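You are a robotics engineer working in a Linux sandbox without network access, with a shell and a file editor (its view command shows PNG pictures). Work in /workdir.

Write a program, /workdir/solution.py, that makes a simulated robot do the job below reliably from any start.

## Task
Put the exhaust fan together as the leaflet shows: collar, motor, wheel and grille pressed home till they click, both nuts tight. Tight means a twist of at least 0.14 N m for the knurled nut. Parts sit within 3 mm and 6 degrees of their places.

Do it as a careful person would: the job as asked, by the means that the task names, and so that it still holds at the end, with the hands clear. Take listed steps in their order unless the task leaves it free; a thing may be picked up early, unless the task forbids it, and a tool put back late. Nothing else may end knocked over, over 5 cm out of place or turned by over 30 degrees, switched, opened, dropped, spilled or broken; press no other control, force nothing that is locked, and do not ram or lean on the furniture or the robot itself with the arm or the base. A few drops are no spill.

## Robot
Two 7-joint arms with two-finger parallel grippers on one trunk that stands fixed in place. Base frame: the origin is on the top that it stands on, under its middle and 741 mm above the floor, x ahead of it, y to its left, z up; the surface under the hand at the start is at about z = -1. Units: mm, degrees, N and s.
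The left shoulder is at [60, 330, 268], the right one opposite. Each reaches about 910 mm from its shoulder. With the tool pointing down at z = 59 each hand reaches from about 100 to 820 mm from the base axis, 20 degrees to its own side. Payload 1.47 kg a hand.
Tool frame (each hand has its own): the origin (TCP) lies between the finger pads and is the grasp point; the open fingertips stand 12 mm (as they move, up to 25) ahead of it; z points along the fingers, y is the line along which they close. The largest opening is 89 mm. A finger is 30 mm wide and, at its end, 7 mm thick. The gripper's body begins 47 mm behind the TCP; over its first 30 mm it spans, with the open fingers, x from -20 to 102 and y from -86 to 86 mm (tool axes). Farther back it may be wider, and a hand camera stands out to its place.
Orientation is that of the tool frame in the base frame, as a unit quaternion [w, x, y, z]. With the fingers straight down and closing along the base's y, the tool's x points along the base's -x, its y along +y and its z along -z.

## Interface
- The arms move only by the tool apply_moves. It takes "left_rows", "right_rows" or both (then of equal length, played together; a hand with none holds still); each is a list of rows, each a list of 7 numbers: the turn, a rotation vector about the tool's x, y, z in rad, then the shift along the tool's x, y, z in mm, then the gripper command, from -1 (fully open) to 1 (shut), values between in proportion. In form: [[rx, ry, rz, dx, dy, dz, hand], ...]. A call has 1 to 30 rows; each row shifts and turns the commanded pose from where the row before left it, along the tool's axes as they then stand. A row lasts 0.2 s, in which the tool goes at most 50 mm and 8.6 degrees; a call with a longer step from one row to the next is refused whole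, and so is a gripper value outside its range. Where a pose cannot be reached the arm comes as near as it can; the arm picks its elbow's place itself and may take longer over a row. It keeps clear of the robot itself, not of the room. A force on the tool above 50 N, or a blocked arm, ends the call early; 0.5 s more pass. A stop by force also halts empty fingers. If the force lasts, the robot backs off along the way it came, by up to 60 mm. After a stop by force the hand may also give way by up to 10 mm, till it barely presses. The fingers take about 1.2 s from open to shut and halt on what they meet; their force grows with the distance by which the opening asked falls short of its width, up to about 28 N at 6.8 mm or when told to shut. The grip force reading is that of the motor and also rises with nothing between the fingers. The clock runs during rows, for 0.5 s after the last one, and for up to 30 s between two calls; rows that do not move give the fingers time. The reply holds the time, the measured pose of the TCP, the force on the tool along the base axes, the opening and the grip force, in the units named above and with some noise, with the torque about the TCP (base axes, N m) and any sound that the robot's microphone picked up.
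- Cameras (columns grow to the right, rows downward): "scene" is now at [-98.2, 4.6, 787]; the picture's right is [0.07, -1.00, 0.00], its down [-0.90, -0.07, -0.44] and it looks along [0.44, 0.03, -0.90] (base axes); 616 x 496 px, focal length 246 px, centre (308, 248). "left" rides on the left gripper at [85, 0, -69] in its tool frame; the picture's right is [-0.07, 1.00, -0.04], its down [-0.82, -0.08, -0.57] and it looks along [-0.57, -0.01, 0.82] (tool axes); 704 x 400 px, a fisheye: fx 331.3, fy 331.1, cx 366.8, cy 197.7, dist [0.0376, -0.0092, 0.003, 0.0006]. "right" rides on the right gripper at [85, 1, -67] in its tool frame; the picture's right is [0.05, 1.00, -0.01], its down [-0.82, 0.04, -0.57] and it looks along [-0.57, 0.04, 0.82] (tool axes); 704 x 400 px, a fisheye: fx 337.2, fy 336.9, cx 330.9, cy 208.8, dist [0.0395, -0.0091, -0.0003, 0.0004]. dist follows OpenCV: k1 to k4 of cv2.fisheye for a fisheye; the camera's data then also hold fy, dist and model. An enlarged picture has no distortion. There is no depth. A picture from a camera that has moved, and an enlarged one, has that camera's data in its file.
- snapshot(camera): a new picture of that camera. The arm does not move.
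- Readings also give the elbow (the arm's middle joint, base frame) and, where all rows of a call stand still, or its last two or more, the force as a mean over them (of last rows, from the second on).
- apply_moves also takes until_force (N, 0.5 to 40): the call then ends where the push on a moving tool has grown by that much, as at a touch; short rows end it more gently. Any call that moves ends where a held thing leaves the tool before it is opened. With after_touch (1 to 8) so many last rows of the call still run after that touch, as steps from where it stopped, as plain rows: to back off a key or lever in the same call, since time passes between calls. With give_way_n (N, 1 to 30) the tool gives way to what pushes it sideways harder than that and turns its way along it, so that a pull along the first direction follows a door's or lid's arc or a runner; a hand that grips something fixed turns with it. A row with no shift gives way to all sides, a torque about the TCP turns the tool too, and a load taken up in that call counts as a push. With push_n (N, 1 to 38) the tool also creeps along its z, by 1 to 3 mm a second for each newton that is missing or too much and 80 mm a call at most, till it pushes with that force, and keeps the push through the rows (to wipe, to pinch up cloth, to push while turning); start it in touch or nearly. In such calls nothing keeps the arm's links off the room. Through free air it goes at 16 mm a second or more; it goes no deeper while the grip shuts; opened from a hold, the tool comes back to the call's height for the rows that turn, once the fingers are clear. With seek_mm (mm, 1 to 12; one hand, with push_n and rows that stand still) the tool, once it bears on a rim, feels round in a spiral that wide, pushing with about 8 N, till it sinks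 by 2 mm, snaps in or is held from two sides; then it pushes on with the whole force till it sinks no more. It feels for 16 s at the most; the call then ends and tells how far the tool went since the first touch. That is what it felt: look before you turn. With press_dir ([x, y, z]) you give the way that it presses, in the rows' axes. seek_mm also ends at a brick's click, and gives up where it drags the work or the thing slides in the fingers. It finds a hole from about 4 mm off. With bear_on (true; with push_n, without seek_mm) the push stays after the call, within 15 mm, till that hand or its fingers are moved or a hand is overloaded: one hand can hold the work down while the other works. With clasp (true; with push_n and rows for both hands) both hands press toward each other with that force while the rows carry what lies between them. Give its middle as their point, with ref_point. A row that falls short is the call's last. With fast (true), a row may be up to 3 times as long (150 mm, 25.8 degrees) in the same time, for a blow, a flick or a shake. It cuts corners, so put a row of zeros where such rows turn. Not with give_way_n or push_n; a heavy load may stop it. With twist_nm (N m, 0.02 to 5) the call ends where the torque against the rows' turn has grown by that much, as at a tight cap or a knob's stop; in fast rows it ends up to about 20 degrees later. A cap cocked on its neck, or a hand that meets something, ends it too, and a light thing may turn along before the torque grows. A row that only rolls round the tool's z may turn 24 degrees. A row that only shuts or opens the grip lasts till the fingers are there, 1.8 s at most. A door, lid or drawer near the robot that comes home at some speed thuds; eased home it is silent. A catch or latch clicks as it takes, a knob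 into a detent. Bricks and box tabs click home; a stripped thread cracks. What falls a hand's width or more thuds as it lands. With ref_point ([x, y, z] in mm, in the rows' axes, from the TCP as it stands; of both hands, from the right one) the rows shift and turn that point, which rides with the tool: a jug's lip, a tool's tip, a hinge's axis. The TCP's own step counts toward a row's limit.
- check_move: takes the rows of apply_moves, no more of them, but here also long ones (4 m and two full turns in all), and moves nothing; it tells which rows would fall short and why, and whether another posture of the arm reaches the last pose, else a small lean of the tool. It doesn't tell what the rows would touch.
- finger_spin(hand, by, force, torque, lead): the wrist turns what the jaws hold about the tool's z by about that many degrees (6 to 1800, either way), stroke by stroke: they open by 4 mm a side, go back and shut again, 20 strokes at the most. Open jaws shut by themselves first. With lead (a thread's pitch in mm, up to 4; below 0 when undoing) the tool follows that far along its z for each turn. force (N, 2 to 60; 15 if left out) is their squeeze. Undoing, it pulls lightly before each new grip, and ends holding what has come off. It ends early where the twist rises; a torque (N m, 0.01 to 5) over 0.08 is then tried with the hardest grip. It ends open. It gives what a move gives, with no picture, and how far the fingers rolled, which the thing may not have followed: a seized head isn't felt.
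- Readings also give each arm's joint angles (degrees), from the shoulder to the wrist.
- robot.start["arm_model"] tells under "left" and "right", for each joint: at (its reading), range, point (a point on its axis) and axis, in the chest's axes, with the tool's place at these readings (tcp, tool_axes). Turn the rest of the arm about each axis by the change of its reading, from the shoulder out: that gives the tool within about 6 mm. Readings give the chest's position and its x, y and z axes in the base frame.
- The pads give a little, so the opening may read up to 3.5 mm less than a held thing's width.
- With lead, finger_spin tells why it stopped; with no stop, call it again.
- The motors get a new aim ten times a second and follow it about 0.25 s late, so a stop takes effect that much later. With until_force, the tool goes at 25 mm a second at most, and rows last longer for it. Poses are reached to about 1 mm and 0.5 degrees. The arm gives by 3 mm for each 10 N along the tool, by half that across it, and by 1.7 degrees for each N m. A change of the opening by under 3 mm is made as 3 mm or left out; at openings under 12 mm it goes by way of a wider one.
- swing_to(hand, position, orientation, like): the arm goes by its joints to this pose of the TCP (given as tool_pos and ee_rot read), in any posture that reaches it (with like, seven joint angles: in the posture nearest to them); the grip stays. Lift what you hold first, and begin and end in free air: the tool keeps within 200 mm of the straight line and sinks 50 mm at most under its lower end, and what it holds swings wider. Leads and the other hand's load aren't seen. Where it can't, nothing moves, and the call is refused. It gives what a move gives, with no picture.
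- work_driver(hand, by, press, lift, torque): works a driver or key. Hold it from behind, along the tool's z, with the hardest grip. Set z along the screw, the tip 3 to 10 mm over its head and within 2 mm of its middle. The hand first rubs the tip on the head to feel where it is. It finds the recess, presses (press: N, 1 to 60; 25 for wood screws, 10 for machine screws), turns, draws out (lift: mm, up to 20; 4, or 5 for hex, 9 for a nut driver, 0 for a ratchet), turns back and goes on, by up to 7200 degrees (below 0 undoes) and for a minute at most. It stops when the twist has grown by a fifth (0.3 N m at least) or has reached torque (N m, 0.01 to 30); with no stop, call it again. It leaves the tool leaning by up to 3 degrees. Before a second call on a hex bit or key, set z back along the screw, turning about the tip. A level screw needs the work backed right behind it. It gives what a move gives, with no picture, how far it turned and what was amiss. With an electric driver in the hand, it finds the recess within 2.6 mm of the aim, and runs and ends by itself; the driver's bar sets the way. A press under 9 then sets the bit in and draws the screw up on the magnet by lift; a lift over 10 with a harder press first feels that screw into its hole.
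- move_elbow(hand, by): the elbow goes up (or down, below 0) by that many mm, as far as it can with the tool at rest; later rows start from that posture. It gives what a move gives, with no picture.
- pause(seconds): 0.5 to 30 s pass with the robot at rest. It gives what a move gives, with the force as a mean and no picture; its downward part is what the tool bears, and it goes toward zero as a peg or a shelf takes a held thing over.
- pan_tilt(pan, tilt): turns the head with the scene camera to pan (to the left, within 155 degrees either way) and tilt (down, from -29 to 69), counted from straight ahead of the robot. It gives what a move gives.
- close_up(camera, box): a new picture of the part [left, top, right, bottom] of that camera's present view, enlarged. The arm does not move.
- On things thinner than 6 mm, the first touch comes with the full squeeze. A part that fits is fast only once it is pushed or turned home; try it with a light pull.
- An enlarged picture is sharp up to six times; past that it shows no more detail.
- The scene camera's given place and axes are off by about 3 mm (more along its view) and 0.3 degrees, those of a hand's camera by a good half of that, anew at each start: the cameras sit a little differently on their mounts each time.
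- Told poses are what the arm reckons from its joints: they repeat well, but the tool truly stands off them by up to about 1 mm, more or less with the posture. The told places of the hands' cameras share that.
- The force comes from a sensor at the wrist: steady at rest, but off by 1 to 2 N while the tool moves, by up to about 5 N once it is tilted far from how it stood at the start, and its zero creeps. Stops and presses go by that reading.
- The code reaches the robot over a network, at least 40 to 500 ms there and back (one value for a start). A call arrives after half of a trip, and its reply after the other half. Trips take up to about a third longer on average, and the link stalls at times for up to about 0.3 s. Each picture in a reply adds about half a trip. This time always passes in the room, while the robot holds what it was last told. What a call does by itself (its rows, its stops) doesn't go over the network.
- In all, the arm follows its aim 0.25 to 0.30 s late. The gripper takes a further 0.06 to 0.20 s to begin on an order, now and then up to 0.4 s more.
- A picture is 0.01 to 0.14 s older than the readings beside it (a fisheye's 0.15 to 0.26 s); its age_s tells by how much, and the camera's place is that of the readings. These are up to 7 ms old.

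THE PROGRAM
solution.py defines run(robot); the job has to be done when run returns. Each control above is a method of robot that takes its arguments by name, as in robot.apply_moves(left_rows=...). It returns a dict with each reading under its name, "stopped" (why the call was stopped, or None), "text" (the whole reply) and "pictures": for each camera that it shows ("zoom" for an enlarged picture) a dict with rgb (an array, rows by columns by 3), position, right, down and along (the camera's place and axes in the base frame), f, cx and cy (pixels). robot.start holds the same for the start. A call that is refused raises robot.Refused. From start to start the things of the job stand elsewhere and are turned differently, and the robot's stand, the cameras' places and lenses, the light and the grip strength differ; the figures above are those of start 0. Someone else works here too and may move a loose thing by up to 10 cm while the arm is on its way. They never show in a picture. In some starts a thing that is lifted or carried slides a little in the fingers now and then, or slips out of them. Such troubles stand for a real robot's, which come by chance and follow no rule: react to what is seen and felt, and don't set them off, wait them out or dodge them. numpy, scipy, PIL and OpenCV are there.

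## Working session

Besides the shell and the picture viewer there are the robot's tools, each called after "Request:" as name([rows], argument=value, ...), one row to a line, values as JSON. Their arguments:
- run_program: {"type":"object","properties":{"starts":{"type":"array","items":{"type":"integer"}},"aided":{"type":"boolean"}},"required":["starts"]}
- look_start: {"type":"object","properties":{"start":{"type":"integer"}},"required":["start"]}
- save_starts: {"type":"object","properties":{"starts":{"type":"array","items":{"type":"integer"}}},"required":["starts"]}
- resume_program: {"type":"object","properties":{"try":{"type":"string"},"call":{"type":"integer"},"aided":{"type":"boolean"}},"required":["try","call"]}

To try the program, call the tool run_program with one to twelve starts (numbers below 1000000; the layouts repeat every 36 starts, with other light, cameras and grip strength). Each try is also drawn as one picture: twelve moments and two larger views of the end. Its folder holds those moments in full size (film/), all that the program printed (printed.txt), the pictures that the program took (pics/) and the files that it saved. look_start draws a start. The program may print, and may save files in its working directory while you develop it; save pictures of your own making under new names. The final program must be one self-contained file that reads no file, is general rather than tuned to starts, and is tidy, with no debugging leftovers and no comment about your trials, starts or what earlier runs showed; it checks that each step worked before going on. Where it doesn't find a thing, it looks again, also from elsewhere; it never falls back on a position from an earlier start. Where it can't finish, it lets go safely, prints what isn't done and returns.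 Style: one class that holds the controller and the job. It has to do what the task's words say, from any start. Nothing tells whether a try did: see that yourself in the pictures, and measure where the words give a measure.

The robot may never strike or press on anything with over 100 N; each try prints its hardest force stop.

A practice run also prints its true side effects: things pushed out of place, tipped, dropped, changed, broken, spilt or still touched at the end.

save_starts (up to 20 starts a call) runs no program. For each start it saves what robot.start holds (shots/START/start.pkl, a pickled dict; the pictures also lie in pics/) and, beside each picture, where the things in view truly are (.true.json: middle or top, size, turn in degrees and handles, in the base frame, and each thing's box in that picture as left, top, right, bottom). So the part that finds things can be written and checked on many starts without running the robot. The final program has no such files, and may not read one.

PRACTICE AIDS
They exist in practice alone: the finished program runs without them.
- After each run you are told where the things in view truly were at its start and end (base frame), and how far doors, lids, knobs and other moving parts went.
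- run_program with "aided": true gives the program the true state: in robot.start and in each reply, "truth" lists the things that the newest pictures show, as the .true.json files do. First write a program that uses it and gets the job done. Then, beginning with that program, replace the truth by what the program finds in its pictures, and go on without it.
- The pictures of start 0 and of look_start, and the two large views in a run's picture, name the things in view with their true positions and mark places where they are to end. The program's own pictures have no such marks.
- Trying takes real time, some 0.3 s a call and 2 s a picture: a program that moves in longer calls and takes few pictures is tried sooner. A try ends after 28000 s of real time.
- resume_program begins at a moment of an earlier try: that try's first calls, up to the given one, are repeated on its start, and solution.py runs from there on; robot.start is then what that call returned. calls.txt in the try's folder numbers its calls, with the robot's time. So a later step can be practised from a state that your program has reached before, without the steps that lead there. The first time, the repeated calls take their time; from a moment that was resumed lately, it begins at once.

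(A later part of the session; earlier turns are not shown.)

```bash
cd /workdir && sed -n 1,520p src/e_job.py
```

```text
# ---------------------------------------------------------------- the controller and the job

HANDS = ('left', 'right')
THINGS = ('housing', 'grille', 'plate', 'leaflet', 'wheel', 'collar', 'block', 'flap', 'motor', 'nut 1', 'nut 2')
COVERS = ('plate', 'grille')
MAT_LENGTH = 1200
TUCKED = np.array([0, -25, 0, 66, 0, 139, 0])
SWEEP = np.array([8, 8, 8, 7, 4, 4, 2])
ATTEMPTS = 10
PROBES = sorted(itertools.product((0, 1.3, -1.3, 2.6, -2.6), repeat=2), key=norm)[:13]
NUT_GRIP = shift(z=4 + fingertip(23)) @ turn('x', 180)
NUT_OPENING = 37
NUT_PITCH = 1.0
NUT_TORQUE = 0.22


def other(hand):
    return HANDS[1 - HANDS.index(hand)]


def cheapest(options):
    return min((option for option in options if np.isfinite(option.cost)), key=lambda option: option.cost, default=None)


def holding(width, hold):
    return width > max(hold.width - 5, 1.2)


def merit(match):
    return match.merit


def spread_out(spots, costs, gap):
    """The spots from the cheapest on, leaving out those within the gap of an earlier one."""
    while np.isfinite(costs).any():
        spot = spots[np.argmin(costs)]
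        costs = np.where(norm(spots - spot) < gap, np.inf, costs)
        yield spot


class FanAssembly:
    """Finds the parts and fits them in the leaflet's order. A step that goes wrong raises RuntimeError."""

    def __init__(self, robot):
        self.robot = robot
        self.state = robot.start
        chest = shift(*self.state['chest position'])
        chest[:3, :3] = np.transpose(self.state['chest axes'])
        self.arms = {hand: make_arm(self.state['arm_model'][hand], chest) for hand in HANDS}
        self.homes = {hand: solve(arm, [shift(*arm.shoulder[:2], 560) @ turn('z', 20 * np.sign(arm.shoulder[1]))
                                        @ shift(340) @ turn('x', 180)])[0][0] for hand, arm in self.arms.items()}
        self.lenses = dict(self.state['pictures'])
        self.mounts = {hand: inverse(self.tool(hand)) @ camera_pose(self.lenses[hand]) for hand in HANDS}
        self.trims = {}
        self.trails = {hand: [] for hand in HANDS}
        self.openings = {hand: FULL_OPENING for hand in HANDS}
        self.table = -5.0
        self.mat = np.zeros((0, 2), np.float32)
        self.pan = None
        self.poses = {}
        self.measured = set()
        self.last_seen = {}
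        self.fitted = {}
        self.misses = []
        self.load = None
        self.heard = ''

    def note(self, *what):
        pass

    def dump(self, tag):
        pass

    # ------------------------------------------------------------ readings and moves

    def tool(self, hand):
        pose = shift(*self.state[hand + '_tool_pos'])
        pose[:3, :3] = Rotation.from_quat(self.state[hand + '_ee_rot'], scalar_first=True).as_matrix()
        return pose

    def angles(self, hand):
        return np.array(self.state[hand + '_joint angles'])

    def width(self, hand):
        return self.state[hand + '_gripper_width']

    def call(self, control, **arguments):
        try:
            reply = getattr(self.robot, control)(**arguments)
        except self.robot.Refused as refusal:
            raise RuntimeError(f'{control} was refused: {refusal}') from refusal
        if 'left_tool_pos' in reply:
            self.state = reply
        self.heard += ''.join(line for line in reply['text'].splitlines() if line.startswith('heard'))
        if self.load:
            name = self.load.name
            self.poses[name] = self.tool(self.load.hand) @ inverse(self.load.tool)
            if not holding(self.width(self.load.hand), self.load) or 'left the tool' in (reply.get('stopped') or ''):
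                self.load = None
                self.lose(name, 'slipped out of the fingers')
        return reply

    def forget(self, name):
        self.last_seen[name] = self.poses.pop(name)
        self.measured.discard(name)

    def lose(self, name, how):
        self.forget(name)
        raise RuntimeError(f'the {name} {how}')

    def play(self, hand, steps, **options):
        """Sends steps of the tool as rows; tells why they were stopped, if they were."""
        jaws = 1 - 2 * float(np.clip(self.openings[hand], 0, FULL_OPENING)) / FULL_OPENING
        rows = [[*np.radians(step[3:]).tolist(), *step[:3].tolist(), jaws] for step in steps]
        for first in range(0, len(rows), 30):
            stopped = self.call('apply_moves', **{hand + '_rows': rows[first:first + 30]}, **options)['stopped']
            if stopped:
                return stopped
        return None

    def move(self, hand, *poses, stride=20.0, **options):
        """Takes the tool along straight lines through the poses; tells how far short of the last it ended."""
        track = [self.tool(hand)]
        for pose in poses:
            start = track[-1]
            far, turned = apart(start, pose)
            count = int(max(far / stride, turned / 6)) + 1
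            track += [between(start, pose, (i + 1) / count) for i in range(count)]
        self.play(hand, [to_step(inverse(a) @ b) for a, b in zip(track, track[1:] + track[-1:])], **options)
        return apart(self.tool(hand), poses[-1])[0]

    def push_down(self, hand, force):
        """Pushes straight down, giving way sideways."""
        self.play(hand, np.zeros((6, 6)), push_n=force, press_dir=(-self.tool(hand)[2, :3]).tolist(), give_way_n=2)

    def grip(self, hand, opening):
        self.openings[hand] = opening
        self.play(hand, np.zeros((1, 6)))
        return self.width(hand)

    def swing(self, hand, angles, pose=None, splits=2):
        """Takes the arm to a posture; where that is refused, in shorter legs and at last by rows."""
        pose = forward(self.arms[hand], angles[None])[0][0] if pose is None else pose
        try:
            stopped = self.call('swing_to', hand=hand, position=pose[:3, 3].tolist(), like=angles.tolist(),
                                orientation=Rotation.from_matrix(pose[:3, :3]).as_quat(scalar_first=True).tolist())['stopped']
        except RuntimeError as trouble:
            if not trouble.__cause__:
                raise
            stopped = not splits and self.move(hand, pose) > 5
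            for stop, end in (((self.angles(hand) + angles) / 2, None), (angles, pose)) if splits else ():
                self.swing(hand, stop, end, splits - 1)
        if stopped:
            raise RuntimeError(f'the {hand} arm was stopped on its way')
        self.trails[hand].append(angles)

    # ------------------------------------------------------------ room to move

    def limbs(self, hand, posture, berth=0):
        return [limb(a[0], b[0], radius + berth) for a, b, radius in skeleton(self.arms[hand], posture[None])]

    def stands(self):
        return MAST + [(ARM_BASE, shift(*arm.shoulder[:2])) for arm in self.arms.values()]

    def shape(self, name):
        return assembly(tuple(self.fitted.items())) if name == 'housing' else shape_of(name)

    def things(self, *left_out):
        return [(self.shape(name).hull, pose) for name, pose in self.poses.items() if name not in left_out]

    def obstacles(self, *left_out):
        found = self.things(*left_out)
        if 'leaflet' in self.poses:
            found.append((LEAFLET_STAND, self.poses['leaflet'] @ turn('x', -60)))
        return found

    def mat_frame(self):
        """The mat's middle, with x along its length, and its half length and half width."""
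        middle, size, angle = cv2.minAreaRect(self.mat)
        return shift(*middle) @ turn('z', angle + 90 * (size[1] > size[0])), max(size) / 2, min(size) / 2

    def inside_mat(self, points):
        """How far the points lie inside the mat's edges."""
        frame, *half = self.mat_frame()
        return (half - np.abs(apply(inverse(frame), points)[..., :2])).min(-1)

    def beyond_mat(self):
        """The room past the mat's ends, where other things may stand."""
        frame, half, _ = self.mat_frame()
        edge = max(half, MAT_LENGTH - half) + 70
        return [([box((edge * s, 2000 * s), 2000, (-100, 480))], frame) for s in SIDES]

    def gauge(self, hand, idle, opening, left_out=None, load=None):
        """A function that gives, for postures, the least gap that arm, hand and load leave to all else."""
        arm = self.arms[hand]
        around = self.obstacles(left_out) + self.limbs(other(hand), idle, berth=15) + [
            (finger_solids(FULL_OPENING) + palm_solids(FULL_OPENING), forward(self.arms[other(hand)], idle[None])[0][0])]
        table, beyond = [([box(3000, 3000, (-500, 0))], shift(z=self.table))], self.beyond_mat()
        points, radii = hand_balls(round(opening))
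        if load is not None:
            points, radii = np.r_[points, load], np.r_[radii, np.full(len(load), 0.1)]

        def gaps(postures):
            balls, links = carried(forward(arm, postures)[0], points), skeleton(arm, postures)
            shoulder, girth = arm_balls(links[:2])
            return np.minimum.reduce([clearance(around + self.stands() + beyond, balls, radii),
                                      clearance(table, balls[:, radii > 0], radii[radii > 0]),
                                      clearance(beyond, *arm_balls(links[9:])),
                                      clearance(around + MAST + table, *arm_balls(links)),
                                      (norm(balls[:, ::9, None] - shoulder[:, None]) - girth - 15).min((1, 2))])
        return gaps

    def rate(self, hand, tools, opening, back, left_out=None):
        """A cost for bringing the tool to each pose from back(pose); infinite where it cannot be done."""
        arm, gaps = self.arms[hand], self.gauge(hand, self.homes[other(hand)], opening, left_out)
        tools = np.array(tools).reshape(-1, 4, 4)
        good = (lean(-tools[:, :3, 2].T) < STEEPEST) & (norm(drawn_back(tools, 247)[:, :3, 3] - arm.shoulder) < 730)
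        postures, worst, least = elbow_up(arm, tools), np.zeros(len(tools)), np.full(len(tools), np.inf)
        for share in (0, 1, 0.25, 0.55):
            if good.any():
                postures[good], good[good] = solve(arm, (tools + share * (back(tools) - tools))[good], postures[good])
            if good.any():
                worst, least[good] = np.maximum(worst, strain(arm, postures)), np.minimum(least[good], gaps(postures[good]))
                good &= least > 1.4
        costs = worst + 3 * np.maximum(0, 1 - least / 30) ** 2 + (lean(-tools[:, :3, 2].T) / 45) ** 2
        for missed in (pose for by, pose in self.misses if by == hand):
            costs += (np.exp(-(norm(tools[:, :3, 3] - missed[:3, 3]) / 70) ** 2)
                      * (1.5 + 3 * np.exp(-((tools[:, :3, :3] - missed[:3, :3]) ** 2).sum((1, 2)))))
        return np.where(good, costs, np.inf)

    def ways_out(self, hand, posture, detours):
        """Postures over which the arm may leave this one: with the tool raised, drawn toward home or tucked in."""
        arm, home = self.arms[hand], self.homes[hand]
        tool = forward(arm, posture[None])[0][0]
        aside = [np.zeros(2)] + [(40 if angle % 60 else 130) * turn('z', angle)[:2, 0] for angle in range(0, 360, 30)]
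        aside += [spot[:2] - tool[:2, 3] for spot in detours]
        lifted, reached = solve(arm, [shift(*xy, z) @ tool for z in (50, 140) for xy in aside], posture)
        but_turns = np.array([0, 1, 0, 1, 1, 1, 0])
        pulls = (home - posture) * but_turns, (home - posture) * [1, 1, 1, 1, 1, 1, 0], (TUCKED - posture) * but_turns
        return [*lifted[reached], *(posture + share * pull for share in (0.25, 0.5, 1) for pull in pulls)]

    def safe_ground(self, postures):
        """How far the load keeps from the mat's edges, from the housing's opening and from a great height."""
        middle = apply(inverse(self.load.tool), [shape_of(self.load.name).middle])
        spots = carried(forward(self.arms[self.load.hand], postures)[0], middle)[:, 0]
        off = np.abs(apply(inverse(self.poses['housing']), spots)[:, :2]).max(1) - (50 if 'plate' in self.fitted else 95)
        return np.c_[self.inside_mat(spots) / 3, off, self.table + 300 - spots[:, 2]]

    def route(self, hand, goal):
        """The postures of a short way to the goal that keeps clear of everything, and a load over safe ground if it can."""
        start, load, demands = self.angles(hand), {}, [(30, 1, []), (14, 2, []), (5, 4, [])]
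        if self.load and self.load.hand == hand:
            load = {'left_out': self.load.name, 'load': apply(inverse(self.load.tool), shape_of(self.load.name).skin)}
            if 'housing' in self.poses:
                demands.insert(0, (25, 1, [apply(self.poses['housing'], (160 * a, 160 * b, 0)) for a in SIDES for b in SIDES]))
        gaps = self.gauge(hand, self.angles(other(hand)), self.width(hand), **load)
        ends, trail = np.array([start, goal]), [start, *self.trails[hand][:-6:-1]]
        at_ends = gaps(ends)
        at_ends = np.minimum(at_ends, 0.6 * at_ends) - 2

        def length(a, b):
            return norm((b - a) * SWEEP)

        def free(a, b):
            path = np.linspace(a, b, int(length(a, b) / 20) + 2)
            if detours and (self.safe_ground(path) < np.minimum(self.safe_ground(ends).min(0) - 10, 30)).any():
                return False
            wanted = np.minimum(berth, (at_ends + berth / 300 * length(path[:, None], ends)).min(1))
            return all((gaps(path[some]) > wanted[some]).all() for some in (slice(0, None, 5), slice(None)))

        def grown(ways):
            way = max(ways, key=lambda way: gaps(way[-1][None])[0] + 3 * len(way))
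            return ways + [[*way, posture] for posture in self.ways_out(hand, way[-1], detours) if free(way[-1], posture)]

        for berth, depth, detours in demands:
            heads, tails, tried = [[start]], [[goal]], set()
            for level in range(depth + 1):
                pairs = set(np.ndindex(len(heads), len(tails))) - tried
                tried |= pairs
                joined = [(np.array(heads[i] + tails[k][::-1]), len(heads[i])) for i, k in pairs]
                for way, seam in sorted(joined, key=lambda entry: length(entry[0][:-1], entry[0][1:]).sum())[:400]:
                    if free(way[seam - 1], way[seam]):
                        return [stop for a, b in zip(way, way[1:]) for stop in np.linspace(
                            a, b, int(max(abs((b - a)[[0, 2]].sum()) / 70, np.abs(b - a).max() / 120)) + 2)[1:]]
                if level < depth:
                    heads, tails = grown(heads), grown(tails)
                for count in range(2, len(trail) + 1) if level == 0 else ():
                    if not free(*trail[count - 2:count]):
                        break
                    heads.append(trail[:count])
        raise RuntimeError(f'there is no free way for the {hand} arm')

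    def park(self, *hands):
        for hand in hands:
            if np.abs(self.angles(hand) - self.homes[hand]).max() > 12 and not (self.load and self.load.hand == hand):
                for stop in self.route(hand, self.homes[hand]):
                    self.swing(hand, stop)

    def travel(self, hand, pose, then):
        """Takes the tool to the pose, in a posture from which it can go on to the pose then."""
        self.park(other(hand))
        self.misses.append((hand, then))
        goal, reached = solve(self.arms[hand], [pose], solve(self.arms[hand], [then])[0])
        if not reached[0]:
            raise RuntimeError(f'the {hand} arm does not reach')
        stops = self.route(hand, goal[0])
        for stop in stops[:-1]:
            self.swing(hand, stop)
        self.swing(hand, goal[0], pose)
        self.misses.pop()

    # ------------------------------------------------------------ looking

    def zoom(self, camera, low, high):
        size = self.lenses[camera]['rgb'].shape[1::-1]
        low = np.clip(low, 0, np.subtract(size, 40))
        picture = self.call('close_up', camera=camera,
                            box=[int(v) for v in (*low, *np.clip(high, low + 40, size))])['pictures']['zoom']
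        bodies = self.stands()
        for hand in HANDS:
            palm = palm_solids(self.width(hand))
            bodies += self.limbs(hand, self.angles(hand))[:8 if hand == camera else None]
            bodies.append((finger_solids(self.width(hand)) + (palm[:2] + palm[4:] if hand == camera else palm),
                           self.tool(hand)))
        return make_view(picture, self.trims.get(camera, np.eye(4)), bodies)

    def pixels(self, camera, points):
        eye = self.tool(camera) @ self.mounts[camera] if camera in HANDS else camera_pose(self.lenses[camera])
        return lens_pixels(self.lenses[camera], apply(inverse(eye), points))

    def look(self, camera, *names, margin=20):
        """An enlarged view of the things, taken once the arm has settled."""
        self.call('pause', seconds=0.5)
        pixels = self.pixels(camera, np.concatenate([apply(self.poses[n], self.shape(n).skin) for n in names]))
        if camera in HANDS:
            middle = np.array([self.lenses[camera]['cx'], self.lenses[camera]['cy']])
            pixels = np.clip(pixels, middle - [235, 200], middle + [235, 130])
        return self.zoom(camera, pixels.min(0) - margin, pixels.max(0) + margin)

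    def wide_view(self, hand):
        self.call('pause', seconds=0.5)
        middle = self.lenses[hand]['cx']
        return self.zoom(hand, (middle - 200, 0), (middle + 200, 380))

    def scene_views(self, pan):
        """Enlarged views of all of the mat that the head sees in that direction."""
        if pan != self.pan:
            self.call('pan_tilt', pan=pan, tilt=62)
            self.call('pause', seconds=0.5)
            self.pan, self.lenses['scene'] = pan, self.call('snapshot', camera='scene')['pictures']['scene']
        shown = mat_points(make_view(self.lenses['scene'], np.eye(4), []))
        if not len(shown):
            return []
        self.mat = cv2.convexHull(np.r_[self.mat, shown])[:, 0]
        pixels = self.pixels('scene', np.concatenate([np.c_[shown, np.full(len(shown), z)] for z in (0, 100)]))
        low, tile = pixels.min(0), np.ptp(pixels, axis=0) / (3, 2)
        return [self.zoom('scene', low + tile * at - 3, low + tile * at + tile + 3) for at in np.ndindex(3, 2)]

    def visit(self, point, distance=130):
        """Brings a hand's camera over the point, and tells which hand that is."""
        best = self.best_hand([shift(*point) @ turn('z', yaw) @ turn('y', 180 + tilt) @ shift(0.4 * distance - 50, 0, -distance)
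                               for yaw in range(0, 360, 30) for tilt in (0, -25, 25, -50, 50)], FULL_OPENING)
        self.travel(best.hand, best.tool, then=best.tool)
        return best.hand

    def outlooks(self):
        """Groups of views of the mat, each from one place; the later ones are taken only if they are asked for."""
        behind = 'housing' in self.poses and self.poses['housing'][0, 3] < -50
        if not behind:
            yield self.scene_views(0)
        if not len(self.mat) or self.mat[:, 0].min() < -250:
            yield self.scene_views(155)
        if behind:
            yield self.scene_views(0)
        for hand in HANDS:
            yield [self.wide_view(hand)]

    def gap(self, name, pose):
        """How far a thing at that pose would be from the table and all else; negative where there is no room for it."""
        part = shape_of(name)
        taken = [apply(at, shape_of(known).middle) for known, at in self.poses.items() if known not in ('housing', 'block')]
        taken += [apply(self.poses['housing'], place + shape_of(known).middle)
                  for known, place in self.fitted.items() if 'housing' in self.poses and shape_of(known) is part]
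        skin = apply(pose, part.skin)[None]
        if any(norm(apply(pose, part.middle) - middle) < 18 for middle in taken) or clearance(self.stands(), skin)[0] < -12:
            return -np.inf
        return min(clearance(self.things(), skin)[0], skin[..., 2].min() - self.table)

    def guesses(self, name, views):
        """Poses at which the views may show the thing lying on the mat."""
        part = self.shape(name)
        if name == 'flap' and 'block' in self.poses:
            yield raised(self.poses['block'], 8)
        corners = cv2.boxPoints(cv2.minAreaRect(self.mat))
        plan = make_plan(views, self.table, corners.min(0) - 150, corners.max(0) + 150)
        for known, pose in self.poses.items():
            blank_out(plan, apply(pose, self.shape(known).skin))
        for rest in part.rests if name in self.last_seen else [part.rests[name in ('collar', 'leaflet', 'flap')]]:
            yield from itertools.islice((pose for pose in likely_poses(part, rest, plan)
                                         if self.inside_mat(apply(pose, part.middle)) > -20 and self.gap(name, pose) > -9
                                         and colour_share(part, pose, views) > 0.45), 4)

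    def search(self, name, outlooks):
        """Looks for a thing on the mat, from one place after another till it is sure; gives its best match."""
        part, others, best = self.shape(name), self.things(), SimpleNamespace(merit=0.0)
        for views in filter(None, outlooks if len(self.mat) else ()):
            for pose in self.guesses(name, views):
                found = fit(part, pose, views, flat(4, 4), others)
                if name in LOOKALIKES:
                    found = fit(part, self.right_way_round(name, found.pose, views), views, flat(2, 2), others)
                self.note('search', name, found)
                best = max(best, changed(found, merit=found.score * min(1, 0.5 + found.seen)), key=merit)
                if best.merit > 0.66:
                    return best
        return best

    def leftovers(self, views):
        return [unexplained(view, [(self.shape(name), pose) for name, pose in self.poses.items()]) for view in views]

    def tumbled_guesses(self, name, views, spot, reach):
        """Poses of any turn, around the spot, at which the views may show the part; each with a frame that faces the eye."""
        part, found, given = shape_of(name), [], np.zeros((0, 3, 3))
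        grid = self.mat_spots(part.radius / 9)
        for view in views:
            for height in (45,) if view.pose[2, 3] > 600 else (15, 60, 105):
                found += tumbled_poses(name, view, grid[norm(grid - spot) < reach] + height * UP)
        for _, pose, frame in sorted(found, key=lambda entry: -entry[0])[:5000]:
            marks = apply(pose, part.middle + part.radius * np.array([(0, 0, 0), (0, 0, 1), (part.repeat == 360, 0, 0)]))
            if (norm(marks - given).max(1) > 0.3 * part.radius + 10).all():
                given = np.r_[given, [marks]]
                if self.gap(name, pose) > -24 and colour_share(part, pose, views) > 0.45:
                    yield pose, frame

    def match_closely(self, name, views, spot):
        """The best match for a part that may lie anyhow around the spot, in a hand's views from two sides."""
        part, others, best = shape_of(name), self.things(), SimpleNamespace(merit=0.0)
        views = self.leftovers(views)
        seated = [(raised(self.seating(name, self.last_seen[name]).pose, 2), None)] if name in self.last_seen else []
        for pose, frame in itertools.chain(seated, itertools.islice(self.tumbled_guesses(name, views, spot, 230), 120)):
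            found = fit(part, pose, views, (3, 3, 12, 7, 7, 5), others, frame)
            if found.score > 0.3:
                found = max(found, fit(part, found.pose, views, (2, 2, 4, 6, 6, 4), others), key=lambda entry: entry.score)
            if -5 < self.gap(name, found.pose) < 9:
                self.note('search', name, found)
                found.merit = found.score * min(1, 0.5 + found.seen, 0.25 + colour_share(part, found.pose, views, others))
                best = max(best, found, key=merit)
            if best.merit > 0.72:
                break
        return best

    def search_closely(self, name, spots):
        """Looks for a part around one spot after another; gives its best match."""
        visited, best = [], SimpleNamespace(merit=0.0)
        while spots and best.merit < max(0.66 - 0.02 * len(visited), 0.5):
            spot = np.array([*spots.pop(0)[:2], self.table + 40])
            if all(norm(spot - before) > 90 for before in visited):
                visited.append(spot)
                with contextlib.suppress(RuntimeError):
                    views = [self.wide_view(self.visit(spot + (0, 55 * s, 0), 300)) for s in SIDES]
                    best = max(best, self.match_closely(name, views, spot), key=merit)
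                if best.merit > 0.42:
                    spots.insert(0, apply(best.pose, shape_of(name).middle))
        return best

    def mat_spots(self, spacing):
        ticks = np.arange(-900.0, 900.0, spacing)
        spots = np.stack(np.meshgrid(ticks, ticks, [self.table]), -1).reshape(-1, 3)
        return spots[self.inside_mat(spots) > 0]

    def rounds(self, view, start):
        """Spots all over the mat: first those that are hidden in the view and near the start."""
        spots = self.mat_spots(30) + 10 * UP
        spots = spots[clearance(self.obstacles() + self.stands(), spots[:, None]) > 5]
        costs = norm(spots - start) + 500 * in_sight(spots, view.pose[:3, 3], self.things() + view.robot)
        return spread_out(spots, costs + 3 * np.maximum(0, 100 - self.inside_mat(spots)), 190)

    def find(self, name, outlooks, needed):
        """Finds a thing: from afar and, if it is a part that is needed now and that leaves doubt, from close by."""
        best, middle, lost = self.search(name, outlooks), shape_of(name).middle, name in self.last_seen
        spots = [apply(self.last_seen[name], middle)] if lost else []
        if best.merit > 0.4:
            spots.append(apply(best.pose, middle))
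        refuted = len(spots) == 2 and norm(spots[0] - spots[1]) < 20
        if needed and name in SEATS and (refuted or best.merit < (0.66 if lost else 0.5)):
            views, start = next(self.outlooks()), spots[0] if lost else self.poses['housing'][:3, 3]
            glimpses = itertools.islice(self.tumbled_guesses(name, self.leftovers(views), start, 1200), 8 * lost)
            best = self.search_closely(name, [*spots, *(frame[:3, 3] for _, frame in glimpses), *self.rounds(views[0], start)])
        if best.merit > 0.45:
            self.poses[name] = best.pose
        elif needed:
            raise RuntimeError(f'the {name} was not found')

    def right_way_round(self, name, pose, views):
        """The pose, turned so that the housing's outlet, the collar's tab or a nut's plain band is where it shows."""
        if name.startswith('nut') and ribbing(pose, 2.3, views) > ribbing(pose, 14.7, views):
            return pose @ shift(z=17) @ turn('x', 180)
        twins = [pose @ twin for twin in LOOKALIKES.get(name, ())]
        return max([pose, *twins], key=lambda twin: 10 * (twin is pose)
                   + (len(twins) and evidence(self.shape(name), twin, views, self.things(name))))

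    def survey(self, *needed):
        """Checks that the things still lie where they were, and finds those whose place is not known."""
        self.park(*HANDS)
        names = [name for name in THINGS if name not in self.fitted and not (self.load and self.load.name == name)]
        first, *outlooks = itertools.tee(self.outlooks(), len(names) + 1)
        views = next(first)
        for name in [name for name in names if name in self.poses]:
            found = fit(self.shape(name), self.poses[name], views, flat(5, 2), self.things(name))
            if found.seen > 0.5 and found.score < 0.42:
                self.note('search', name, found)
                self.forget(name)
            elif found.seen > 0.5 and name not in self.measured:
                self.poses[name] = found.pose
        for name, outlook in zip(sorted(names, key=lambda name: name in needed and name in SEATS), outlooks):
            if name not in self.poses:
                self.find(name, outlook, name in needed)

    def measure(self, name, view, *guesses):
```

```bash
cd /workdir && cat src/d_arm.py; grep -n -i -A12 leaflet src/b_parts.py | head -60
```

```text
# ---------------------------------------------------------------- the robot's body

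FULL_OPENING = 89.0


def fingertip(width):
    """How far the fingertips stand ahead of the TCP at this opening."""
    return np.sqrt(55.0 ** 2 - (width / 2 - 9.0) ** 2) - 30.0


def finger_solids(width):
    tip, inner = fingertip(width), width / 2
    return [solid for s in SIDES for solid in (
        box(15, (s * inner, s * (inner + 7)), (tip - 7.4, tip)),
        box(15, (s * inner, s * (inner + 12.7)), (tip - 38, tip - 7.4)))]


def palm_solids(width):
    """The finger joints, the gripper's body and the camera on its bracket."""
    tip, inner = fingertip(width), width / 2
    return [box(21, 42, (-77, -47)), box(38, 52, (-150, -77)), box((66, 104), 20, (-100, -50)),
            box((38, 95), 12, (-150, -100))] + [solid for s in SIDES for solid in (
                box(15, (s * inner, s * (inner + 25)), (tip - 52, tip - 38)),
                box(17, (s * (inner + 12), s * max(inner + 42, 58)), (-95, tip - 52)))]


@functools.cache
def hand_balls(width):
    """Points all over the hand and their radii."""
    fingers = np.r_[skin_points(finger_solids(width), 16), creases(finger_solids(width), 5)[0]]
    palm = skin_points(palm_solids(width), 26)
    return np.r_[fingers, palm], np.r_[np.zeros(len(fingers)), np.full(len(palm), 6.0)]


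# The outline of the open fingers, as a hand's camera sees it.
FINGER_OUTLINE = shape([line for s in SIDES for line in (
    box((-14.35, -14.35), (44.45 * s, 44.45 * s), (-23.6, 7.4)), box((-11.4, 13.3), (44.45 * s, 44.45 * s), (10.4, 10.4)),
    box((17.3, 17.3), (46.5 * s, 50.6 * s), (10.9, 10.9)), box((17.3, 17.3), (50.6 * s, 50.6 * s), (-6.6, 10.4)))], 0.5)

# Where a handle may lie on the pads, as (off their middle, behind their tips), the firmest first.
PAD_SPOTS = [(0, 14), (0, 11), (5, 11), (-5, 11), (0, 8), (6, 8), (-6, 8), (7, 5), (-7, 5), (0, 3.8),
             (10, 7), (-10, 7), (10, 4), (-10, 4), (13, 5), (-13, 5), (13, 2.5), (-13, 2.5)]
STEEPEST = 64


@functools.cache
def grips(name):
    """The ways to grip a part, leaving out those that differ by a likeness; each with its tool poses in the part's frame."""
    found, part = [], [(shape_of(name).hull, np.eye(4))]
    for place in HANDLES[name.split()[0]]:
        opening = min(round(place.width + 14), FULL_OPENING)
        hand = np.r_[hand_balls(opening)[0], creases(finger_solids(place.width + 5) + palm_solids(opening)[:1], 3)[0]]
        for frame, pitch in itertools.product(place.frames, range(0, 360, 15)):
            tools = np.array([frame @ turn('y', pitch) @ shift(x, 0, z - fingertip(place.width)) for x, z in PAD_SPOTS])
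            free = clearance(part, carried(tools, hand), 1.9 + 3 * (hand[:, 2] < -45), 1.0) > 0
            if free.any():
                found.append(SimpleNamespace(tools=tools[free], costs=place.cost + (np.flatnonzero(free) / 12) ** 3,
                                             width=place.width, opening=opening))
    return found


def holds(name, pose):
    """The ways to grip a part from above where it lies, with the fingers clear of what it lies on.

    Each grip is given with its firmest pad spot; for a part that lies upside down, with its three firmest.
    """
    part, found = shape_of(name), []
    floor, count = apply(pose, part.points)[:, 2].min(), 3 if lean(pose[:3, 2]) > 160 else 1
    for (kind, grip), angle in itertools.product(enumerate(grips(name)), range(0, 360, part.repeat or 15)):
        lying, tools = pose @ turn('z', angle % 180), turn('z', angle - angle % 180) @ grip.tools
        first = lying @ tools[0]
        if lean(-first[:3, 2]) < STEEPEST and (abs(first[2, 1]) < 0.14 or part.repeat and abs(first[2, 1]) < 0.75):
            for spot in np.flatnonzero(lowest_tips(lying @ tools, grip.width) > floor + 1.5)[:count]:
                found.append(SimpleNamespace(name=name, kind=(kind, spot), tool=tools[spot], width=grip.width,
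                                             opening=grip.opening, cost=grip.costs[spot], pose=lying))
    return found


def can_rest(hold, rest):
    """Whether a part that is held so can be set down in that way of lying."""
    tool = rest @ hold.tool
    return lean(-tool[:3, 2]) < STEEPEST and abs(tool[2, 1]) < 0.2 and lowest_tips(tool[None], hold.width)[0] > -5


def slides_off(hold, direction):
    """Whether the open hand can leave the part in a direction that is given in the part's frame."""
    points = apply(hold.tool, hand_balls(hold.opening)[0]) + np.arange(9, 80, 9)[:, None, None] * direction
    return clearance([(shape_of(hold.name).hull, np.eye(4))], points, enough=1.0).min() > -1


def lowest_tips(tools, width):
    corners = np.array([(15 * a, (width / 2 + 10) * b, fingertip(width)) for a in SIDES for b in SIDES])
    return carried(tools, corners)[..., 2].min(1)


def limb(start, end, radius):
    """A cylinder from one point to another, as (solids, pose)."""
    length = norm(end - start)
    pose = shift(*start) @ turn('z', heading(end - start)) @ turn('y', lean((end - start) / length))
    return [tube(radius, (-0.7 * radius, length + 0.7 * radius))], pose


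def make_arm(model, chest):
    tool = shift(*model['tcp'])
    tool[:3, :3] = Rotation.from_matrix(np.transpose(model['tool_axes'])).as_matrix()
    axes = np.array(model['axis']) @ chest[:3, :3].T
    low, high = np.array(model['range']).T
    points = apply(chest, model['point'])
    return SimpleNamespace(at=np.array(model['at']), points=points, axes=axes / norm(axes)[:, None],
                           tool=chest @ tool, low=low, high=high, shoulder=points[0], sense=np.sign(axes[0, 2]))


def forward(arm, angles):
    """Tool poses, joint points and joint axes for rows of joint angles."""
    moved = np.tile(np.eye(4), (len(angles), 1, 1))
    points, axes = [], []
    for point, axis, change in zip(arm.points, arm.axes, np.radians(angles - arm.at).T):
        points.append(moved[:, :3, :3] @ point + moved[:, :3, 3])
        axes.append(moved[:, :3, :3] @ axis)
        twist = np.zeros((4, 4))
        twist[:3, :3] = [[0, -axis[2], axis[1]], [axis[2], 0, -axis[0]], [-axis[1], axis[0], 0]]
        twist[:3, 3] = -twist[:3, :3] @ point
        moved = moved @ (np.eye(4) + np.sin(change)[:, None, None] * twist
                         + (1 - np.cos(change))[:, None, None] * (twist @ twist))
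    return moved @ arm.tool, np.stack(points, 1), np.stack(axes, 1)


def elbow_up(arm, poses):
    """First guesses of joint angles: the arm in an upright plane through the wrist."""
    reach = poses[:, :3, 3] - 247 * poses[:, :3, 2] - arm.shoulder
    bearing = heading(reach.T)
    yaw = np.degrees(np.arctan2(poses[:, 1, 0] + poses[:, 0, 1], poses[:, 0, 0] - poses[:, 1, 1]))
    angles = np.tile([0.0, -10, 0, 120, 0, 70, 0], (len(poses), 1))
    angles[:, 0], angles[:, 6] = arm.sense * bearing, arm.sense * wrap(bearing - yaw)
    return angles


def solve(arm, poses, start=None):
    """Joint angles for tool poses, near the given ones, and which of the poses they reach."""
    poses = np.asarray(poses)
    angles = elbow_up(arm, poses) if start is None else np.array(np.broadcast_to(start, (len(poses), 7)), float)
    low, high = np.maximum(arm.low + 3, [-180, -100, -180, 30, -180, -180, -180]), arm.high - 3
    ease = np.array([1, 1, 0.25, 1, 1, 1, 1])
    busy = np.arange(len(poses))
    for _ in range(45):
        tools, points, axes = forward(arm, angles[busy])
        miss = np.c_[(poses[busy, :3, 3] - tools[:, :3, 3]) / 300,
                     Rotation.from_matrix(poses[busy, :3, :3] @ tools[:, :3, :3].transpose(0, 2, 1)).as_rotvec()]
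        effect = np.concatenate([np.cross(axes, tools[:, None, :3, 3] - points) / 300, axes], 2) * ease[:, None]
        left = np.abs(miss).max(1) > 5e-4
        busy, miss, effect = busy[left], miss[left], effect[left]
        if not len(busy):
            break
        change = ease * (effect @ np.linalg.solve(effect.transpose(0, 2, 1) @ effect + 5e-4 * np.eye(6),
                                                  miss[..., None]))[..., 0]
        change *= np.minimum(1, 0.35 / np.abs(change).max(1, keepdims=True))
        angles[busy] = np.clip(angles[busy] + np.degrees(change), low, high)
    return angles, ~np.isin(np.arange(len(poses)), busy)


def strain(arm, angles):
    """A cost for postures that are near a joint's end, near full stretch or twisted."""
    room = np.minimum(angles - arm.low, arm.high - angles)
    near_end = (np.maximum(0, 1 - room / [25, 25, 25, 14, 25, 25, 35]) ** 2).sum(-1)
    return (6 * near_end + 3 * np.maximum(0, 1 - (angles[..., 3] - 28) / 30) ** 2
            + (angles[..., 2] / 60) ** 2 + 0.3 * (angles[..., 6] / 175) ** 2)


def skeleton(arm, postures):
    """The arm's links as (start, end, radius), from the shoulder to the wrist, for rows of joint angles."""
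    _, points, axes = forward(arm, postures)
    shoulder, _, upper, elbow, wrist, _, flange = points.transpose(1, 0, 2)
    _, inward, up, across, fore, hinge, out = arm.sense * axes.transpose(1, 0, 2)
    chain = [(shoulder, 54), (shoulder + 68 * inward, 52), (shoulder + 68 * inward + 90 * up, 52),
             (shoulder + 150 * up, 52), (upper, 52), (elbow, 50), (elbow - 68 * across, 48),
             (wrist - 280 * fore - 68 * across, 46), (wrist - 200 * fore, 44), (wrist - 60 * fore, 46),
             (wrist + 45 * hinge, 46), (wrist - 45 * hinge, 46), (flange - 97 * out, 42), (flange, 42)]
    return [(start, end, radius) for (start, radius), (end, _) in zip(chain, chain[1:])]


def arm_balls(links):
    """Balls along the links, and their radii."""
    shares = np.linspace(0.25, 1, 4)[:, None]
    return (np.concatenate([a[:, None] + shares * (b - a)[:, None] for a, b, _ in links], 1),
            np.repeat([radius for _, _, radius in links], len(shares)))


def carried(tools, points):
    """Where points of the tool frame lie at each of the tool poses."""
    return points @ tools[:, :3, :3].transpose(0, 2, 1) + tools[:, None, :3, 3]


def clearance(bodies, points, radii=0.0, enough=60.0):
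    """The least gap between each row of balls and the bodies; gaps beyond enough count as enough."""
    radii = np.broadcast_to(radii, points.shape[:-1])
    middles = points.mean(1)
    spans = (norm(points - middles[:, None]) + radii).max(1)
    least = np.full(len(points), enough)
    for solids, pose in bodies:
        back = inverse(pose)
        low, high = np.min([s.low for s in solids], 0), np.max([s.high for s in solids], 0)
        local = apply(back, middles)
        rows = norm(local - np.clip(local, low, high)) < spans + least
        if rows.any():
            local = apply(back, points[rows])
            gaps = norm(local - np.clip(local, low, high)) - radii[rows]
            near = gaps <= np.maximum(least[rows, None], 0)
            gaps[near] = distance(solids, local[near]) - radii[rows][near]
            least[rows] = np.minimum(least[rows], gaps.min(1))
    return least


MAST = [([tube(55, (-10, 62)), box((-118, 66), 20, (84, 104)), tube(36, (62, 84))], np.eye(4)),
        limb(np.array([-14.0, 0, 100]), np.array([-148.0, 0, 730]), 18)]
ARM_BASE = [box(75, 75, (-15, 0)), tube(63, (0, 15)), tube(48, (0, 230)), box((-115, 0), 28, (0, 70))]
88:    'leaflet': shape(
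89-        [box(210, (0, 297), (-4, 0))],
90-        6.0, rests=[turn('x', 60)],
91-        marks=[box(202, (v, v), (0, 0)) for v in (8, 95, 181, 268)] + [box(0, (8, 268), (0, 0))]
92-        + [box((101 * s, 101 * s), (95, 268), (0, 0)) for s in SIDES],
93-        light=(-0.2, 1.8), warmth=(0.03, 0.9)),
94-}
95:LEAFLET_STAND = [box(212, (-2, 196), (0, 8))] + [box(212, (25 * i, 160), (0, 44 * i)) for i in range(1, 7)]
96-# Turns after which a thing looks nearly the same.
97-LOOKALIKES = {'housing': [turn('z', angle) for angle in (90, 180, 270)],
98-              'collar': [shift(z=39) @ turn('x', angle) @ shift(z=-39) for angle in (90, 180, 270)]}
99-
100-
101-def shape_of(name):
102-    return SHAPES[name.split()[0]]
103-
104-
105-@functools.cache
106-def assembly(fitted):
107-    """The housing with the parts that are in it, each given as (name, place)."""
```

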